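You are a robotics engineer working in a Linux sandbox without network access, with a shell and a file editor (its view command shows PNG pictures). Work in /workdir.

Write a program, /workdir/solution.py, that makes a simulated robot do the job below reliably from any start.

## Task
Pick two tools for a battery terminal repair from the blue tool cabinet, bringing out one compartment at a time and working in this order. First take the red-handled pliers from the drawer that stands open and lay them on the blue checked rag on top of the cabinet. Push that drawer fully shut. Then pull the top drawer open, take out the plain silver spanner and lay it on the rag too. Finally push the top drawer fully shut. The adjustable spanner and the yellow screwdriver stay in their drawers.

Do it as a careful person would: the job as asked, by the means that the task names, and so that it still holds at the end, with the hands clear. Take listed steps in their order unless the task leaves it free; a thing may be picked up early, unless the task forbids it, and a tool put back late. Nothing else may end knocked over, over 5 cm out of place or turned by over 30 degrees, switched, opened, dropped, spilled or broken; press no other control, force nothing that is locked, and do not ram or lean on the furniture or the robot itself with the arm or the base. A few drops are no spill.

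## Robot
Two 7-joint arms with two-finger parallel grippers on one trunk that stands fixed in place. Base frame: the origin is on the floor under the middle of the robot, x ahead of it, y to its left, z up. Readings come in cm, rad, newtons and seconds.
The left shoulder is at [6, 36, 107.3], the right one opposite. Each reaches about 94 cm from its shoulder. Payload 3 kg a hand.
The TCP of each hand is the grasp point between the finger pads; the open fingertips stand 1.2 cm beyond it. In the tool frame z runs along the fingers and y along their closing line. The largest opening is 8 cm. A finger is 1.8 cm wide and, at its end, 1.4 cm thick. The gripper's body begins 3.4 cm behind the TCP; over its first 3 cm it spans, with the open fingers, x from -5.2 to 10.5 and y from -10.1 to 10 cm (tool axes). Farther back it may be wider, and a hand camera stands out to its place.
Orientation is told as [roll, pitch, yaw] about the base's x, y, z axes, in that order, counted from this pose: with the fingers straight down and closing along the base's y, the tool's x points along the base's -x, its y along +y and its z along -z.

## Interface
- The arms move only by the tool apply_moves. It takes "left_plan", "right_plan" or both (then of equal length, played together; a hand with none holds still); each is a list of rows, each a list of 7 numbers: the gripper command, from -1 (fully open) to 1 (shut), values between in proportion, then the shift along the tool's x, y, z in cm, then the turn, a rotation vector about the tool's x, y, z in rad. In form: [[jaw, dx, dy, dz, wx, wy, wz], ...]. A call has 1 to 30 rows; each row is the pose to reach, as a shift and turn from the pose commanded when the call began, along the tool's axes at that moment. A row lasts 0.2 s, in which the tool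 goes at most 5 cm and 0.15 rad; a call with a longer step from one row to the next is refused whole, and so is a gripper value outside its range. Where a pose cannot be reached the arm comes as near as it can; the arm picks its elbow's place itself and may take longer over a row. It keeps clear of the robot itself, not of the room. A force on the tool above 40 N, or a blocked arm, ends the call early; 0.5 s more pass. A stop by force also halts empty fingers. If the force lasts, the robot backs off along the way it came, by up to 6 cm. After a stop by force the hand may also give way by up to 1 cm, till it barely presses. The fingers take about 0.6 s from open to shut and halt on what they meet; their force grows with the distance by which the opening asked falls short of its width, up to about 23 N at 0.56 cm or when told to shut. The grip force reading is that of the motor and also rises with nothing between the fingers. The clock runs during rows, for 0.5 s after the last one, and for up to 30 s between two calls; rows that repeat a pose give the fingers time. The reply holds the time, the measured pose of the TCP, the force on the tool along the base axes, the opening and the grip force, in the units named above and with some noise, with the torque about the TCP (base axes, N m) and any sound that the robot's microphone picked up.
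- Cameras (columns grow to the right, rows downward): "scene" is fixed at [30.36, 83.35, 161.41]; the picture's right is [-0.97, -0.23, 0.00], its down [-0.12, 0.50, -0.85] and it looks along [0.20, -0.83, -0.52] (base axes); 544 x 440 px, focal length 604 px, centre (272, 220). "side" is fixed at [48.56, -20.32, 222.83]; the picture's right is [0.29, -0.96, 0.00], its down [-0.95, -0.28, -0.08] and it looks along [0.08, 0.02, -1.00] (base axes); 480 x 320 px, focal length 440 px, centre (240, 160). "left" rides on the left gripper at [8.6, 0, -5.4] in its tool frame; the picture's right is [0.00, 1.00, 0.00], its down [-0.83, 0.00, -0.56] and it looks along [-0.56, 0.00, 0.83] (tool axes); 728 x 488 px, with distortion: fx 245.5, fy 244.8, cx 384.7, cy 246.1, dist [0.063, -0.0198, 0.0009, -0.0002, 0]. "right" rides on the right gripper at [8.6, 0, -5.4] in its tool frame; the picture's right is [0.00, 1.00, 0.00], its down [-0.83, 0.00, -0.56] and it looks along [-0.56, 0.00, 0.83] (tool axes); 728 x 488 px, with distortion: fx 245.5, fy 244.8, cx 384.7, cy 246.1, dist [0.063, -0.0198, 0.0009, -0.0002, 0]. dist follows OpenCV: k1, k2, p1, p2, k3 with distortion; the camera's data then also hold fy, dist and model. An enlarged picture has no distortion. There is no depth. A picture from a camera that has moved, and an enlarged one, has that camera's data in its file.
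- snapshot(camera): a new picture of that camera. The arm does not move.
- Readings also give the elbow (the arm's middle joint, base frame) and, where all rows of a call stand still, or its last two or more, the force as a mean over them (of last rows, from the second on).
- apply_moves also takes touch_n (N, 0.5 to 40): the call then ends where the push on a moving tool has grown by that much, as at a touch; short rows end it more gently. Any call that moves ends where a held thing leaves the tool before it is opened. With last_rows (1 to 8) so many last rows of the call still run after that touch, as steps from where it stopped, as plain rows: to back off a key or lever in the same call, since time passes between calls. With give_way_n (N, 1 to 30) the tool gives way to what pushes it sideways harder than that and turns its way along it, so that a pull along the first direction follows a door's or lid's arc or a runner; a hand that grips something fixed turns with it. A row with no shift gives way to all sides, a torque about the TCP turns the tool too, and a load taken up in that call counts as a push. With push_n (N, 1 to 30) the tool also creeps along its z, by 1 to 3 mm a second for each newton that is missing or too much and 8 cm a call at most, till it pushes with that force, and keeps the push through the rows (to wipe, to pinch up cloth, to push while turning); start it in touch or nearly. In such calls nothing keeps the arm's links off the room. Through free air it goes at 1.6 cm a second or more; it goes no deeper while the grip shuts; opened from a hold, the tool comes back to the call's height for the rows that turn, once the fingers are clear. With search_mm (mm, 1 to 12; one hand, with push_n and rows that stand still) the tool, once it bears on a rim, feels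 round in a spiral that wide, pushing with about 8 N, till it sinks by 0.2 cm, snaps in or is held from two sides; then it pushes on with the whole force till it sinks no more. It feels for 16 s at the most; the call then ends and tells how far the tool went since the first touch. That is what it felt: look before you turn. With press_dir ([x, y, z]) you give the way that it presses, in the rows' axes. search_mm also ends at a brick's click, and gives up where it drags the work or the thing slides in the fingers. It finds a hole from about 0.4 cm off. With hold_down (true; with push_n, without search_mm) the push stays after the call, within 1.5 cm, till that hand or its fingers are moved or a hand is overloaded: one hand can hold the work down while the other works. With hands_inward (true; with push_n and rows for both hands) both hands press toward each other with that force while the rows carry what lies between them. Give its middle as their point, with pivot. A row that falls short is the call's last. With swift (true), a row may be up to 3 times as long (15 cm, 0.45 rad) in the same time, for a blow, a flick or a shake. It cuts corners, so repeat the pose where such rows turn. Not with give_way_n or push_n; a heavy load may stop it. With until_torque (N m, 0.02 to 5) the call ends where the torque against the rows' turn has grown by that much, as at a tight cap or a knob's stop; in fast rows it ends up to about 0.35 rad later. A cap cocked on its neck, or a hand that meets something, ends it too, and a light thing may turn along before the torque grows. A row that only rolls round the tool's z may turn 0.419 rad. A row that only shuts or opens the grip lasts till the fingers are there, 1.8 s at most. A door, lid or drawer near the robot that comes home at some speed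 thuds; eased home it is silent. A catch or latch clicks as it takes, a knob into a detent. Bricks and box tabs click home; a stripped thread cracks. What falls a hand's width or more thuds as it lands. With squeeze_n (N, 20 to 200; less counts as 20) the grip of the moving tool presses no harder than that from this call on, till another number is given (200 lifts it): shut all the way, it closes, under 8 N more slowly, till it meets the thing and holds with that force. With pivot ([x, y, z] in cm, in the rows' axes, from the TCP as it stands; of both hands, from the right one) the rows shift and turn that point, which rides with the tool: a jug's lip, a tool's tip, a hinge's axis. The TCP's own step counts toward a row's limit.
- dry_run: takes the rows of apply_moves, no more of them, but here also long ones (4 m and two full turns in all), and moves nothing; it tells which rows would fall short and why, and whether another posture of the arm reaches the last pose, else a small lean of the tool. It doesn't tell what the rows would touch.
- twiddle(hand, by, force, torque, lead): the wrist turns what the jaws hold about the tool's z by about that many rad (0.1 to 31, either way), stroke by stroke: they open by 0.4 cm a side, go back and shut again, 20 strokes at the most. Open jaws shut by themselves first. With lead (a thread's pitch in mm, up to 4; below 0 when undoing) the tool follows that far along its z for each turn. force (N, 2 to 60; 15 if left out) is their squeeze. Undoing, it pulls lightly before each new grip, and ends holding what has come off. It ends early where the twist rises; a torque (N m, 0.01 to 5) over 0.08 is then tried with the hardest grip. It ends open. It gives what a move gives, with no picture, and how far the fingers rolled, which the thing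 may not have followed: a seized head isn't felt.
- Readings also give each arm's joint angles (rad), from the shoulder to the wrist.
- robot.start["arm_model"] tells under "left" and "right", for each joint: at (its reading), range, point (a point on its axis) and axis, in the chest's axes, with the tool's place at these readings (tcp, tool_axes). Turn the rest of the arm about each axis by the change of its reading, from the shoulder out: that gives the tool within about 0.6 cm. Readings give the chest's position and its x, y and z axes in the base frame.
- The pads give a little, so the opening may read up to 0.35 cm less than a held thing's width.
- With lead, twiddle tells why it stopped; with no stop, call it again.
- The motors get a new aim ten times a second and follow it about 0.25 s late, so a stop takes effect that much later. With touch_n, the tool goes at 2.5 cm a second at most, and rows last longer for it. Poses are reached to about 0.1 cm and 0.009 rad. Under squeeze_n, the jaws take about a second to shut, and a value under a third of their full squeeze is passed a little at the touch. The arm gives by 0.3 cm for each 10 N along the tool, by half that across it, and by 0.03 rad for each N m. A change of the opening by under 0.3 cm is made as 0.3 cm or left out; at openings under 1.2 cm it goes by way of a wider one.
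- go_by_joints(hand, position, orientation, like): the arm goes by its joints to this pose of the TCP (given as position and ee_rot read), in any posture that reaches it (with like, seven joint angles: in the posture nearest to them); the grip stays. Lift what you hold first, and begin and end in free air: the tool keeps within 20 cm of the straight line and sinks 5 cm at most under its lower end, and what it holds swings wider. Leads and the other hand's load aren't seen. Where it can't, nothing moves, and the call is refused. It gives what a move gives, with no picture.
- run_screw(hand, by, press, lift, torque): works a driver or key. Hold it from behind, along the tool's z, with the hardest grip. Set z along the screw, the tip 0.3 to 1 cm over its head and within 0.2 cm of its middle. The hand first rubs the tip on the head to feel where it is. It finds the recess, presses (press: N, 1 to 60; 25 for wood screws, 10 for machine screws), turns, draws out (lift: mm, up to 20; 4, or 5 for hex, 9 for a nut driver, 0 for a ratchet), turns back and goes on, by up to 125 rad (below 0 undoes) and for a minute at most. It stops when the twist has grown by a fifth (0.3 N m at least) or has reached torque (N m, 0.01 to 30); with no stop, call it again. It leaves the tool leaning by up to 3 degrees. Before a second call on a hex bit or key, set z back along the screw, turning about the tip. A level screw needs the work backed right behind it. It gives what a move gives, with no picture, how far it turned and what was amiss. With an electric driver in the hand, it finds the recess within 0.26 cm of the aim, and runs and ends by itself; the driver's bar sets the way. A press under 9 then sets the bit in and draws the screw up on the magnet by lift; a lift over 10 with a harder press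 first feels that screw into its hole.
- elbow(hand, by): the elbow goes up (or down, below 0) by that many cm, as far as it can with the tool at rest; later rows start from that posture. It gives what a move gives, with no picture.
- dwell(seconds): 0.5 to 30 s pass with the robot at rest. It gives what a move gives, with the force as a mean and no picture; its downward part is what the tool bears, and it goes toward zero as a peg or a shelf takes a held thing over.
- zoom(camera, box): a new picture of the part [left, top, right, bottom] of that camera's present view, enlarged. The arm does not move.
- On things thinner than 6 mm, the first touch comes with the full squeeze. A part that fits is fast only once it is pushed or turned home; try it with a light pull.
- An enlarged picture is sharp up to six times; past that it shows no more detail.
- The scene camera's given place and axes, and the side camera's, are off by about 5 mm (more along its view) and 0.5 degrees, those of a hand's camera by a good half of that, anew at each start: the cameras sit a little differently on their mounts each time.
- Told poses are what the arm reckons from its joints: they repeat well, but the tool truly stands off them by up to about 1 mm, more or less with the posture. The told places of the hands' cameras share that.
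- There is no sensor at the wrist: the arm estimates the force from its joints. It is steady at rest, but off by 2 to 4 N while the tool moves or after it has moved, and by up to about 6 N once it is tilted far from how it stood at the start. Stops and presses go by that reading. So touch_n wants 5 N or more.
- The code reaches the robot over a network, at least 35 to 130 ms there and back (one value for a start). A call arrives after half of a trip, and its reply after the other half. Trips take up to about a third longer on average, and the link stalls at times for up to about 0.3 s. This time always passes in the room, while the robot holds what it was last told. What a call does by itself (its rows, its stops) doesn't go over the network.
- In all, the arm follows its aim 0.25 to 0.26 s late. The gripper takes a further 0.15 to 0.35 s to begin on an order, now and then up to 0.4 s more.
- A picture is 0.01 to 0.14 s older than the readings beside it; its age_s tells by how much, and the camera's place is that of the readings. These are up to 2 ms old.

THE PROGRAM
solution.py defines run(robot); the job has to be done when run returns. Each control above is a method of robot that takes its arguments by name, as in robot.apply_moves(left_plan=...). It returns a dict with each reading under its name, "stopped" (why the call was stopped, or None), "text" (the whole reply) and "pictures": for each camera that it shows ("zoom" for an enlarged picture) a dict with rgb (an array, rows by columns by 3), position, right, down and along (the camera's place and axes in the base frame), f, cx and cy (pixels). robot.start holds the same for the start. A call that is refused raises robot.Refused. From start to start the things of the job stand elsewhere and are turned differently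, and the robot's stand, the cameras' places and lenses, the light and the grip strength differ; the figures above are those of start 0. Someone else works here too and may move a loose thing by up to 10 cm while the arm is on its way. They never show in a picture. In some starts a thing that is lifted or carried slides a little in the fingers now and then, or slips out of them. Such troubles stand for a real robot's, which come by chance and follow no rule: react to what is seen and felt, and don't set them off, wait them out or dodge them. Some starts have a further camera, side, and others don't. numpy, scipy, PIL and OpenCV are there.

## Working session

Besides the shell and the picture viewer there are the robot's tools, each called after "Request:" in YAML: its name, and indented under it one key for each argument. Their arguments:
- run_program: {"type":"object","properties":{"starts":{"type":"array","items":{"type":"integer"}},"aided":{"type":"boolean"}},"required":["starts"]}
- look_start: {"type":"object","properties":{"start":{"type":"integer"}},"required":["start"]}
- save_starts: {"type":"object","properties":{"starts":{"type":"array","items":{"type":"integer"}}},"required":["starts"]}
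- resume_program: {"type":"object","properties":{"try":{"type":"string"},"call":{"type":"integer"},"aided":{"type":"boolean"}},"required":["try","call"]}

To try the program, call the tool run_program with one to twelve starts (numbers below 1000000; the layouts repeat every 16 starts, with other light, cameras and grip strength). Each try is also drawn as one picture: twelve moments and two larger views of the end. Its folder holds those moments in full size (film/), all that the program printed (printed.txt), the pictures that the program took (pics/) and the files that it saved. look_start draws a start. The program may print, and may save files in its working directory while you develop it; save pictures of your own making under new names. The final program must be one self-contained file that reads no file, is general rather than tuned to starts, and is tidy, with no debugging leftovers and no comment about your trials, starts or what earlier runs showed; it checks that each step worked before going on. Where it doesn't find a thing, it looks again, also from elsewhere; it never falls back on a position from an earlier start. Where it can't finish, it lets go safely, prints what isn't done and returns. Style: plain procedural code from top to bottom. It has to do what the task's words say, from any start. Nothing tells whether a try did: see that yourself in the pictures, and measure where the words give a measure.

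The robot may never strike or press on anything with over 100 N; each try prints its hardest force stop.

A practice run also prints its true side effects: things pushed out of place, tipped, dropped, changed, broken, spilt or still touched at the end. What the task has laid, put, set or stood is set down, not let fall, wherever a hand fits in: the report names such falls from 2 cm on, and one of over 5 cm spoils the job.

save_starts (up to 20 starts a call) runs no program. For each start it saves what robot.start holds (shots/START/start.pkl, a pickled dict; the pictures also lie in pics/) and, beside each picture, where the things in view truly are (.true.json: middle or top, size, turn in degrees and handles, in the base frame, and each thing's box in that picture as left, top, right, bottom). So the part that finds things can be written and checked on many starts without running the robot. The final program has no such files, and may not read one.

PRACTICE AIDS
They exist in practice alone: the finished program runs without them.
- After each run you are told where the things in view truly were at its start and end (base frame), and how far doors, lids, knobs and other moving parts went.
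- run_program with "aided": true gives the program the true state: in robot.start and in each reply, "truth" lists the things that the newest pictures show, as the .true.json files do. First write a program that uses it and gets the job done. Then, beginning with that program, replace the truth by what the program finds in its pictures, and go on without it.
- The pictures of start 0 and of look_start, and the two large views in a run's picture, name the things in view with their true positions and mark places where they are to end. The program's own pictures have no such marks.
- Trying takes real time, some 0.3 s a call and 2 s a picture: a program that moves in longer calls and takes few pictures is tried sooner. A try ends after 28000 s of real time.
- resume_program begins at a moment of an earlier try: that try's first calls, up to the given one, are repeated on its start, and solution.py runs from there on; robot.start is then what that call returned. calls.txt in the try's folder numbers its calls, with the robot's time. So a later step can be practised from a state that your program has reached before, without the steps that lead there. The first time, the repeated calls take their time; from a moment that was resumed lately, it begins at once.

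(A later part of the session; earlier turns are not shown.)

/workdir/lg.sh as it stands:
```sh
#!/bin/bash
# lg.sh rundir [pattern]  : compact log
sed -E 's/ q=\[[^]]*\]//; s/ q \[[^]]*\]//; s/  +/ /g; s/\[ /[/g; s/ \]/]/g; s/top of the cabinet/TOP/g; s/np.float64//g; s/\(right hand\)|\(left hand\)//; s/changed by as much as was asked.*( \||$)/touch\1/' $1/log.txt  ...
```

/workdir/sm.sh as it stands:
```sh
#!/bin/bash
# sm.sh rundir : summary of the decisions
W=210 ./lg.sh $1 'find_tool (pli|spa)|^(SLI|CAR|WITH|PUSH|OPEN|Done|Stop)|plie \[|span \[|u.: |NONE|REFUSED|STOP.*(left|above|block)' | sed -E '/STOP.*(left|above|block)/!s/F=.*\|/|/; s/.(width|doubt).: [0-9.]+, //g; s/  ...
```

```bash
cd /workdir && ./sm.sh runs/008_start30 | cut -c1-210 | head -90
```

```text
 #1 go t=4 p=[-47.27 -23.97 124.5] | plie [-17.33 6.7 73.7] y59 t1; sec=30.00; top=0.00
 pliers in 1: [-17.92 6.9] y59 fit 0.92 
 choose cost 3.3/7.0 {'u': 4.8, 'v': 0.0, 'facing': 3.14, 'tilt': 0.18, 'spin': 0.0} goal [25.16 0.19 0.05]
PUSH_DRAWER [1, 37.1]
 #16 ap7 t=37 p=[-28.76 -4.89 81.71] | plie [-22.28 6.71 73.7] y59 t1; sec=34.97
 #17 ap8 t=39 p=[-30.07 -4.88 81.71] | plie [-23.55 6.71 73.7] y59 t1; sec=36.26
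 pliers in 1: [-24.25 6.65] y59 fit 0.73 
 choose cost 3.0/6.7 {'u': 4.8, 'v': 0.0, 'facing': 3.14, 'tilt': 0.0, 'spin': 0.0} goal [25.16 0.19 0.05]
 choose cost 0.9/2.6 {'u': 4.8, 'v': 0.0, 'facing': 3.14, 'tilt': 0.0, 'spin': 0.0} goal (6, 3)
 pliers in 1: [-24. 6.9] y59 fit 0.92 
 pliers in 1: [-24. 6.9] y59 fit 0.90 
SLIDE []
WITHDRAW []
 pliers in 1: [-18. 9.65] y59 fit 0.90 
 choose cost 0.3/2.4 {'u': -1.8, 'v': 0.0, 'facing': 0.0, 'tilt': 0.0, 'spin': 3.14} goal [25.16 0.19 0.05]
 pliers in 1: [-17.75 9.9] y59 fit 0.91 
 pliers in 1: [-17.75 9.9] y59 fit 0.87 
CARRY []
 #51 ap16 t=136 p=[-18.74 8.31 89.34] F=[-0. -1. 0.] w=0.00 ['heard: thud'] STOP row 7 : the held thing left the tool; the commanded pose is now | plie [-19.3 12.92 74.2] y91 t3
WITHDRAW []
 pliers in 1: [-20.75 12.65] y85 s0.12 fit 0.53 
 choose cost 0.3/3.5 {'u': -1.8, 'v': 0.0, 'facing': 0.0, 'tilt': 0.0, 'spin': 3.14} goal [25.16 0.19 0.05]
 pliers in 1: [-20.5 13.15] y84 s0.12 fit 0.83 
 pliers in 1: [-20.5 12.9] y85 s0.12 fit 0.74 
CARRY []
 #68 ap16 t=184 p=[-20.75 11.37 87.86] F=[0. -1. 0.] w=0.00 ['heard: thud'] STOP row 6 : the held thing left the tool; the commanded pose is now | plie [-23.04 13.99 73.7] y108 t1; sec=36.22
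WITHDRAW []
 pliers in 1: [-23.25 13.15] y105 fit 0.38 
 choose cost 3.0/7.2 {'u': -4.0, 'v': 0.0, 'facing': 0.0, 'tilt': 0.35, 'spin': 3.14} goal [25.24 -1.3 0.05]
 choose cost 1.9/2.8 {'u': -4.0, 'v': -0.5, 'facing': 0.0, 'tilt': 0.58, 'spin': 3.14} goal (6, 0)
 pliers in 1: [-23.5 13.9] y108 fit 0.92 
 pliers in 1: [-23.5 13.9] y109 fit 0.90 
SLIDE []
WITHDRAW []
 pliers in 1: [-17.76 14.4] y114 fit 0.93 
 choose cost 0.9/3.9 {'u': -1.8, 'v': 0.0, 'facing': 0.0, 'tilt': 0.2, 'spin': 3.14} goal [25.16 0.19 0.05]
 pliers in 1: [-17.26 14.4] y114 fit 0.94 
 pliers in 1: [-17.26 14.4] y114 fit 0.91 
CARRY []
 #103 ap5 t=290 p=[-16.52 12.73 76.62] F=[-0. -1. 0.] w=0.00 STOP row 5 : the held thing left the tool; the commanded pose is now | plie [-16.39 14.12 73.7] y117 t1
WITHDRAW []
 pliers in 1: [-17.24 13.9] y116 fit 0.92 
 choose cost 0.8/3.5 {'u': 0.3, 'v': 0.0, 'facing': 3.14, 'tilt': 0.0, 'spin': 0.0} goal [22.78 1.57 0.05]
 pliers in 1: [-16.99 13.9] y117 fit 0.93 
 pliers in 1: [-16.99 13.9] y117 fit 0.91 
CARRY []
 #120 ap5 t=343 p=[-17.14 14.1 76.56] F=[-1. 0. -0.] w=3.81 STOP row 5 : the held thing left the tool; the commanded pose is now | plie [-16.47 14.19 73.7] y117 t1
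WITHDRAW []
 pliers in 1: [-17.33 14.15] y116 fit 0.92 
 choose cost 1.0/3.6 {'u': 0.3, 'v': 0.0, 'facing': 3.14, 'tilt': 0.0, 'spin': 0.0} goal [25. 3.19 0.05]
 pliers in 1: [-17.08 14.15] y117 fit 0.92 
 pliers in 1: [-16.83 13.9] y116 fit 0.90 
CARRY []
 pliersT 0.92 ;PUSH_DRAWER [1, 0.0]
OPEN_TOP_DRAWER []
 #178 snapshot {'camera': 'left'} | span [-22.09 -12.46 84.1] y-200 t1
 spanner in 0: [-21.77 -12.85] y160 fit 0.37 
 choose cost 0.5/2.0 {'u': 0.3, 'v': 0.0, 'facing': 3.14, 'tilt': 0.2, 'spin': 3.14} goal [25.05 -6.8 0.05]
 spanner in 0: [-21.52 -12.85] y159 fit 0.78 
 spanner in 0: [-21.77 -12.6] y-22 fit 0.53 
CARRY []
 pliersT 0.91 ; spannerT 0.81 ;PUSH_DRAWER [0, 0.0]
 spannerT 0.81 ; pliersT 0.91 ; pliersT 0.90 ; spannerT 0.82 ;Done: the pliers and the spanner lie on the rag and both drawers are shut.
```

```bash
cd /workdir && for r in runs/007* runs/008*; do echo "$r carries $(grep -c ^CARRY $r/log.txt) slips $(grep -c 'held thing left' $r/log.txt) slides $(grep -c ^SLIDE $r/log.txt) withdraw $(grep -c ^WITHDRAW $r/log.txt) thuds $(grep -c thud $r/log.txt)"; done; W=190 ./lg.sh runs/008_start3 '#(1[2-8]|3[2-8]|5[0-4]|6[89]|7[0-3]|11[5-8]) '; W=190 ./lg.sh runs/008_start30 '#(4[6-9]|5[01]|6[3-8]|99|10[0-3]|11[6-9]|120) |STOP.*(40|above|N)' ; head -30 runs/008_start3/calls.txt | cut -c1-200
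```

```text
runs/007_start14 carries 2 slips 0 slides 1 withdraw 1 thuds 0
runs/007_start15 carries 2 slips 0 slides 1 withdraw 1 thuds 0
runs/007_start4 carries 4 slips 2 slides 2 withdraw 10 thuds 0
runs/007_start9 carries 2 slips 0 slides 2 withdraw 2 thuds 0
runs/008_start1 carries 2 slips 0 slides 0 withdraw 0 thuds 0
runs/008_start10 carries 2 slips 0 slides 0 withdraw 0 thuds 0
runs/008_start11 carries 2 slips 0 slides 0 withdraw 1 thuds 0
runs/008_start12 carries 2 slips 0 slides 1 withdraw 2 thuds 0
runs/008_start2 carries 2 slips 0 slides 0 withdraw 0 thuds 0
runs/008_start3 carries 9 slips 7 slides 1 withdraw 8 thuds 4
runs/008_start30 carries 6 slips 4 slides 2 withdraw 6 thuds 2
runs/008_start5 carries 3 slips 1 slides 0 withdraw 1 thuds 0
runs/008_start6 carries 3 slips 1 slides 1 withdraw 2 thuds 0
runs/008_start7 carries 2 slips 0 slides 1 withdraw 1 thuds 0
runs/008_start8 carries 2 slips 0 slides 0 withdraw 0 thuds 0
 #12 snapshot {'camera': 'right'}
 #13 ap20 t=41 p=[-6.01 7.32 74.4] F=[1. -3. 1.] w=8.00 {'touch_n': 6} STOP row 19 : touch
 #14 ap1 t=41 p=[-6. 7.31 74.49] F=[-0. -1. -0.] w=8.00 
 #15 ap6 t=44 p=[-6.03 7.32 74.48] F=[-2. -0. -0.] w=5.19 | plie [-4.74 5.68 73.7] y-29 t1
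 #16 ap5 t=45 p=[-6.11 7.28 76.81] F=[-1. 0. -2.] w=5.19 | plie [-4.84 5.68 76.] y-29 t1
 #17 ap6 t=47 p=[-12.74 7.22 79.55] F=[-0. -1. -1.] w=5.19 | plie [-11.44 5.61 78.7] y-29 t1
 #18 ap16 t=51 p=[-12.6 7.38 101.55] F=[-1. -1. 1.] w=0.00 ['heard: thud'] STOP row 16 : the held thing left the tool; the commanded pose is no | plie [-11.34 6.9 73.7] y-16 t1
 #32 ap20 t=90 p=[-10.91 7.57 74.42] F=[-2. 0. 1.] w=8.00 {'touch_n': 6} STOP row 20 : touch
 #33 ap1 t=90 p=[-10.89 7.56 74.5] F=[-1. 1. 1.] w=8.00 
 #34 ap6 t=93 p=[-10.9 7.56 74.5] F=[-1. 1. 0.] w=4.79 
 #35 ap5 t=94 p=[-10.9 7.53 76.86] F=[-1. -1. -3.] w=4.79 | plie [-11.34 6.9 76.] y-16 t1
 #36 ap3 t=95 p=[-11.01 7.59 79.53] F=[-0. -0. -2.] w=4.79 | plie [-11.44 6.91 78.7] y-16 t1
 #37 ap16 t=96 p=[-10.99 7.58 83.71] F=[1. -0. -1.] w=3.21 STOP row 3 : the held thing left the tool; the commanded pose is now | plie [-11.84 5.21 73.7] y-14 t1
 #38 ap6 t=98 p=[-11. 7.57 83.69] F=[-1. 1. -1.] w=0.00 
 #50 snapshot {'camera': 'right'}
 #51 ap20 t=142 p=[-11.69 6.04 74.39] F=[-3. -1. 2.] w=8.00 {'touch_n': 6} STOP row 20 : touch
 #52 ap1 t=142 p=[-11.66 6.04 74.5] F=[-1. -1. -1.] w=8.00 
 #53 ap6 t=145 p=[-11.67 6.04 74.49] F=[-1. -0. -1.] w=4.83 | plie [-11.84 5.31 73.7] y-13 t1
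 #54 ap5 t=146 p=[-11.61 6.11 76.85] F=[-1. -0. 0.] w=0.00 STOP row 5 : the held thing left the tool; the commanded pose is now | plie [-11.74 5.31 73.7] y-16 t1
 #68 ap20 t=195 p=[-11.32 6.07 74.4] F=[-2. -0. 0.] w=7.96 {'touch_n': 6} STOP row 20 : touch
 #69 ap1 t=196 p=[-11.33 6.08 74.49] F=[-1. 0. -1.] w=7.96 
 #70 ap6 t=198 p=[-11.34 6.06 74.49] F=[1. 0. -1.] w=4.81 | plie [-11.74 5.41 73.7] y-16 t1
 #71 ap5 t=200 p=[-11.36 6.05 76.82] F=[-1. -0. -4.] w=4.81 | plie [-11.74 5.41 76.] y-16 t1
 #72 ap3 t=201 p=[-11.36 6.05 79.54] F=[-2. 0. -2.] w=4.81 | plie [-11.74 5.41 78.7] y-16 t0
 #73 ap16 t=204 p=[-11.49 6.14 101.03] F=[1. 3. -2.] w=1.94 ['heard: thud'] STOP row 15 : the held thing left the tool; the commanded pose is no | plie [-11.95 2.01 74.2] y24 t163; sec=30.00
 #115 ap20 t=324 p=[-14.94 4.34 74.39] F=[0. 2. 2.] w=7.98 {'touch_n': 6} STOP row 20 : touch
 #116 ap1 t=324 p=[-14.94 4.32 74.49] F=[1. 2. 0.] w=7.98 
 #117 ap6 t=327 p=[-14.94 4.32 74.48] F=[1. 1. 1.] w=4.88 | plie [-15.55 4.82 73.7] y28 t179
 #118 ap5 t=329 p=[-14.93 4.32 76.85] F=[0. -1. -1.] w=3.88 STOP row 5 : the held thing left the tool; the commanded pose is now | plie [-15.55 4.72 73.7] y29 t179
 #46 ap20 t=129 p=[-18.67 8.35 74.13] F=[0. -0. 0.] w=7.98 {'touch_n': 6} STOP row 19 : touch
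 #47 ap1 t=129 p=[-18.67 8.37 74.25] F=[0. -0. -0.] w=7.98 
 #48 ap6 t=132 p=[-18.65 8.36 74.24] F=[1. -0. 0.] w=5.28 | plie [-17.11 9.46 73.7] y60 t1
 #49 ap5 t=133 p=[-18.62 8.4 76.52] F=[0. 0. -2.] w=5.28 | plie [-17.04 9.53 75.9] y60 t1
 #50 ap3 t=134 p=[-18.74 8.37 79.25] F=[-0. 0. -3.] w=5.28 | plie [-17.18 9.53 78.7] y59 t1
 #51 ap16 t=136 p=[-18.74 8.31 89.34] F=[-0. -1. 0.] w=0.00 ['heard: thud'] STOP row 7 : the held thing left the tool; the commanded pose is now | plie [-19.3 12.92 74.2] y91 t3
 #63 ap20 t=177 p=[-20.71 11.39 74.13] F=[-0. 0. 1.] w=8.01 {'touch_n': 6} STOP row 19 : touch
 #64 ap1 t=178 p=[-20.71 11.39 74.22] F=[-0. 0. 1.] w=8.01 
 #65 ap6 t=180 p=[-20.71 11.39 74.23] F=[-0. 0. 1.] w=5.25 | plie [-19.86 13.07 73.7] y86 t1
 #66 ap5 t=181 p=[-20.64 11.33 76.5] F=[0. 1. -3.] w=5.25 | plie [-19.79 13. 75.9] y86 t1
 #67 ap3 t=182 p=[-20.74 11.37 79.31] F=[1. 0. -2.] w=5.25 | plie [-19.93 13. 78.7] y86 t1
 #68 ap16 t=184 p=[-20.75 11.37 87.86] F=[0. -1. 0.] w=0.00 ['heard: thud'] STOP row 6 : the held thing left the tool; the commanded pose is now | plie [-23.04 13.99 73.7] y108 t1; sec=36.22
 #99 snapshot {'camera': 'left'}
 #100 ap20 t=284 p=[-16.55 12.74 74.27] F=[1. -1. -0.] w=8.01 {'touch_n': 6} STOP row 19 : passed its limit at 40 N (the readings are from after t
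 #101 ap1 t=285 p=[-16.51 12.72 74.38] F=[0. -1. -0.] w=8.01 
 #102 ap6 t=287 p=[-16.52 12.72 74.37] F=[1. -1. 0.] w=5.21 | plie [-16.61 14.48 73.7] y115 t1
 #103 ap5 t=290 p=[-16.52 12.73 76.62] F=[-0. -1. 0.] w=0.00 STOP row 5 : the held thing left the tool; the commanded pose is now | plie [-16.39 14.12 73.7] y117 t1
 #116 snapshot {'camera': 'left'}
 #117 ap20 t=338 p=[-17.15 14.14 74.13] F=[-0. -0. 2.] w=8.01 {'touch_n': 6} STOP row 19 : touch
 #118 ap1 t=339 p=[-17.16 14.17 74.24] F=[-0. 0. 1.] w=8.01 
 #119 ap6 t=342 p=[-17.17 14.16 74.24] F=[0. 0. 1.] w=4.83 | plie [-16.32 14.19 73.7] y116 t1
 #120 ap5 t=343 p=[-17.14 14.1 76.56] F=[-1. 0. -0.] w=3.81 STOP row 5 : the held thing left the tool; the commanded pose is now | plie [-16.47 14.19 73.7] y117 t1
1 4.8 s go_by_joints
2 7.8 s go_by_joints
3 9.5 s apply_moves
4 9.6 s snapshot
5 15.8 s go_by_joints
6 17.4 s go_by_joints
7 19.0 s go_by_joints
8 20.8 s apply_moves
9 29.6 s apply_moves
10 29.6 s snapshot
11 34.6 s apply_moves
12 34.6 s snapshot
13 40.6 s apply_moves
14 41.3 s apply_moves
15 43.5 s apply_moves
16 45.1 s apply_moves
17 46.8 s apply_moves
18 50.6 s apply_moves
19 52.4 s apply_moves
20 55.1 s apply_moves
21 57.1 s go_by_joints
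22 58.6 s go_by_joints
23 61.0 s apply_moves
24 61.0 s snapshot
25 66.5 s go_by_joints
26 67.9 s go_by_joints
27 69.7 s apply_moves
28 78.5 s apply_moves
29 78.5 s snapshot
30 83.5 s apply_moves
```

```bash
cd /workdir && ls && wc -l src/*.py && ls runs | tail -30 && cat build.sh dev.py lg.sh sm.sh
```

```text
base.py
build.sh
dev.py
e1.py
fitgeo.py
lg.sh
lib.py
mont.py
pics
runs
shots
sm.sh
solution.py
src
src_v1
start0
t1.py
t2.py
t3.py
t4.py
tb.py
tb2.py
tdbg.py
tdraw.py
tgame.py
tlay.py
tmp
tplan.py
tplan2.py
tplan3.py
tsee.py
ttool.py
  308 src/1_model.py
  287 src/2_see.py
  218 src/3_plan.py
   91 src/4_move.py
  275 src/5_job.py
 1179 total
002_start0
003_start0
005_start0
006_start13
006_start14
006_start15
006_start4
007_start14
007_start15
007_start4
007_start9
008_start1
008_start10
008_start11
008_start12
008_start2
008_start3
008_start30
008_start5
008_start6
008_start7
008_start8
#!/bin/bash
cd /workdir
if [ "$1" = final ]; then cat src/[1-5]_*.py > solution.py; else cat src/[1-5]_*.py dev.py > solution.py; fi
python3 -m pyflakes solution.py 2>/dev/null; python3 -c "exec(open('/workdir/solution.py').read())"; wc -l solution.py


# ---- development logging (not part of the final program)
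np.set_printoptions(precision=2, suppress=True, linewidth=250)
import time as _time
_J = {}
_print = print
def print(*a):
    _print(*a, file=_J['log'])
    if str(a[0]).startswith(('Done', 'Stopped', 'The hand')): _print(*a)
def _truth(r):
    t = r.get("truth")
    if not t: return ""
    t = t["things"] if isinstance(t, dict) else t
    job = _J["job"]; out = []
    for x in t:
        if "now" in x and x["name"].startswith(("top", "second")): out.append("%s=%.2f" % (x["name"][:3], x["now"]))
        elif x["name"] in ("pliers", "spanner", "combination spanner") or "spanner" in x["name"] and "adj" not in x["name"]:
            out.append("%s %s y%.0f t%s" % (x["name"][:4], to_cabinet(job, x["centre"]), x["yaw"] - np.degrees(np.arctan2(job["axes"][1, 0], job["axes"][0, 0])), x.get("tilt")))
    out = [o for o in out if o not in _J.setdefault("said", {}).values()]
    for o in out: _J["said"][o[:3]] = o
    return " | " + "; ".join(out) if out else ""
class _Spy:
    def __init__(s, robot): s.r = robot; s.start = robot.start; s.Refused = robot.Refused; s.n = 0
    def __getattr__(s, name):
        f = getattr(s.r, name)
        def g(**kw):
            s.n += 1
            try: r = f(**kw)
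            except s.Refused as e:
                print("  #%d REFUSED %s %s" % (s.n, name, e)); raise
            job = _J.get("job")
            if "t" in r and job and "axes" in job:
                h = kw.get("hand", job["hand"]); p = hand_pose(dict(job, now=r), h)
                extra = [l for l in r["text"].split("\n") if l.startswith("heard")]
                opts = {k: v for k, v in kw.items() if k in ("touch_n", "give_way_n")}
                rows = kw.get(h + "_plan")
                dq = " dq=%.2f" % abs(np.array(r[h + "_joint angles"]) - kw["like"]).max() if "like" in kw else ""
                print("  #%d %s%s t=%.0f p=%s F=%s w=%.2f q=%s%s %s %s %s%s" % (s.n, name[:2], len(rows) if rows else "", r["t"], p[:, 3], np.round(np.array(r[h + "_ft_force"]) @ job["axes"]), r[h + "_width"], np.array(r[h + "_joint angles"]), dq, opts or "", extra or "", ("STOP " + r["stopped"].replace("stopped in ","").replace("the force on the tool ","")[:75]) if r["stopped"] else "", _truth(r)))
            else:
                print("  #%d %s %s%s" % (s.n, name, kw, _truth(r) if job and "axes" in job else ""))
            return r
        return g
def _wrap(name, fmt):
    f = globals()[name]
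    def g(job, *a, **k):
        _J["job"] = job; t = _time.process_time()
        if fmt is None: print(name.upper(), [x for x in a if isinstance(x, (str, int, float, list))])
        r = f(job, *a, **k)
        if fmt is not None: print(" ", name, fmt(job, a, r), "(%.1fs)" % (_time.process_time() - t))
        return r
    globals()[name] = g
for _n in ("find_cabinet", "lay_on_rag", "push_drawer", "open_top_drawer", "reach_down", "slide", "carry", "set_down", "withdraw", "look", "park", "let_go"): _wrap(_n, None)
_wrap("fit_cabinet", lambda j, a, r: (r, j["origin"], np.degrees(np.arctan2(j["axes"][1, 0], j["axes"][0, 0]))))
_wrap("find_tool", lambda j, a, r: "%s in %s: %s y%.0f s%.2f fit %.2f" % (a[1], a[2], r[0][:2], np.degrees(wrap(r[0][2])), r[0][3], r[1]))
_wrap("find_rag", lambda j, a, r: (r, j["rag"]))
_wrap("measure_drawer", lambda j, a, r: (a[1], r and round(r, 2)))
_wrap("choose", lambda j, a, c: "NONE" if c is None else "cost %.1f/%.1f %s goal %s q %s at %s z %s" % (c["cost"], c["total"], {k: round(float(v), 2) for k, v in (c["plan"].args[-2] if "plan" in c else {}).items()}, c["plan"].args[-1] if "plan" in c else "", c["posture"], c["way"][0][:, 3], c["way"][0][:, 2]))
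_run = run
def run(robot):
    _J['log'] = open('log.txt', 'w', buffering=1)
    _run(_Spy(robot))
#!/bin/bash
# lg.sh rundir [pattern]  : compact log
sed -E 's/ q=\[[^]]*\]//; s/ q \[[^]]*\]//; s/  +/ /g; s/\[ /[/g; s/ \]/]/g; s/top of the cabinet/TOP/g; s/np.float64//g; s/\(right hand\)|\(left hand\)//; s/changed by as much as was asked.*( \||$)/touch\1/' $1/log.txt | cut -c1-${W:-200} | grep -E "${2:-.}"
#!/bin/bash
# sm.sh rundir : summary of the decisions
W=210 ./lg.sh $1 'find_tool (pli|spa)|^(SLI|CAR|WITH|PUSH|OPEN|Done|Stop)|plie \[|span \[|u.: |NONE|REFUSED|STOP.*(left|above|block)' | sed -E '/STOP.*(left|above|block)/!s/F=.*\|/|/; s/.(width|doubt).: [0-9.]+, //g; s/ at \[.*//; s/\([0-9.]+s\)//; s/find_tool //; s/ s0.00//' | awk '!/^ #/ || !/t[012]$/ || /snapshot|#1 |STOP/' | awk '/in TOP/{printf "%s;", $0; next} {print}' | sed -E 's/(pliers|spanner) in TOP: \[[^]]*\] y-?[0-9]+ fit/\1T/g'
```

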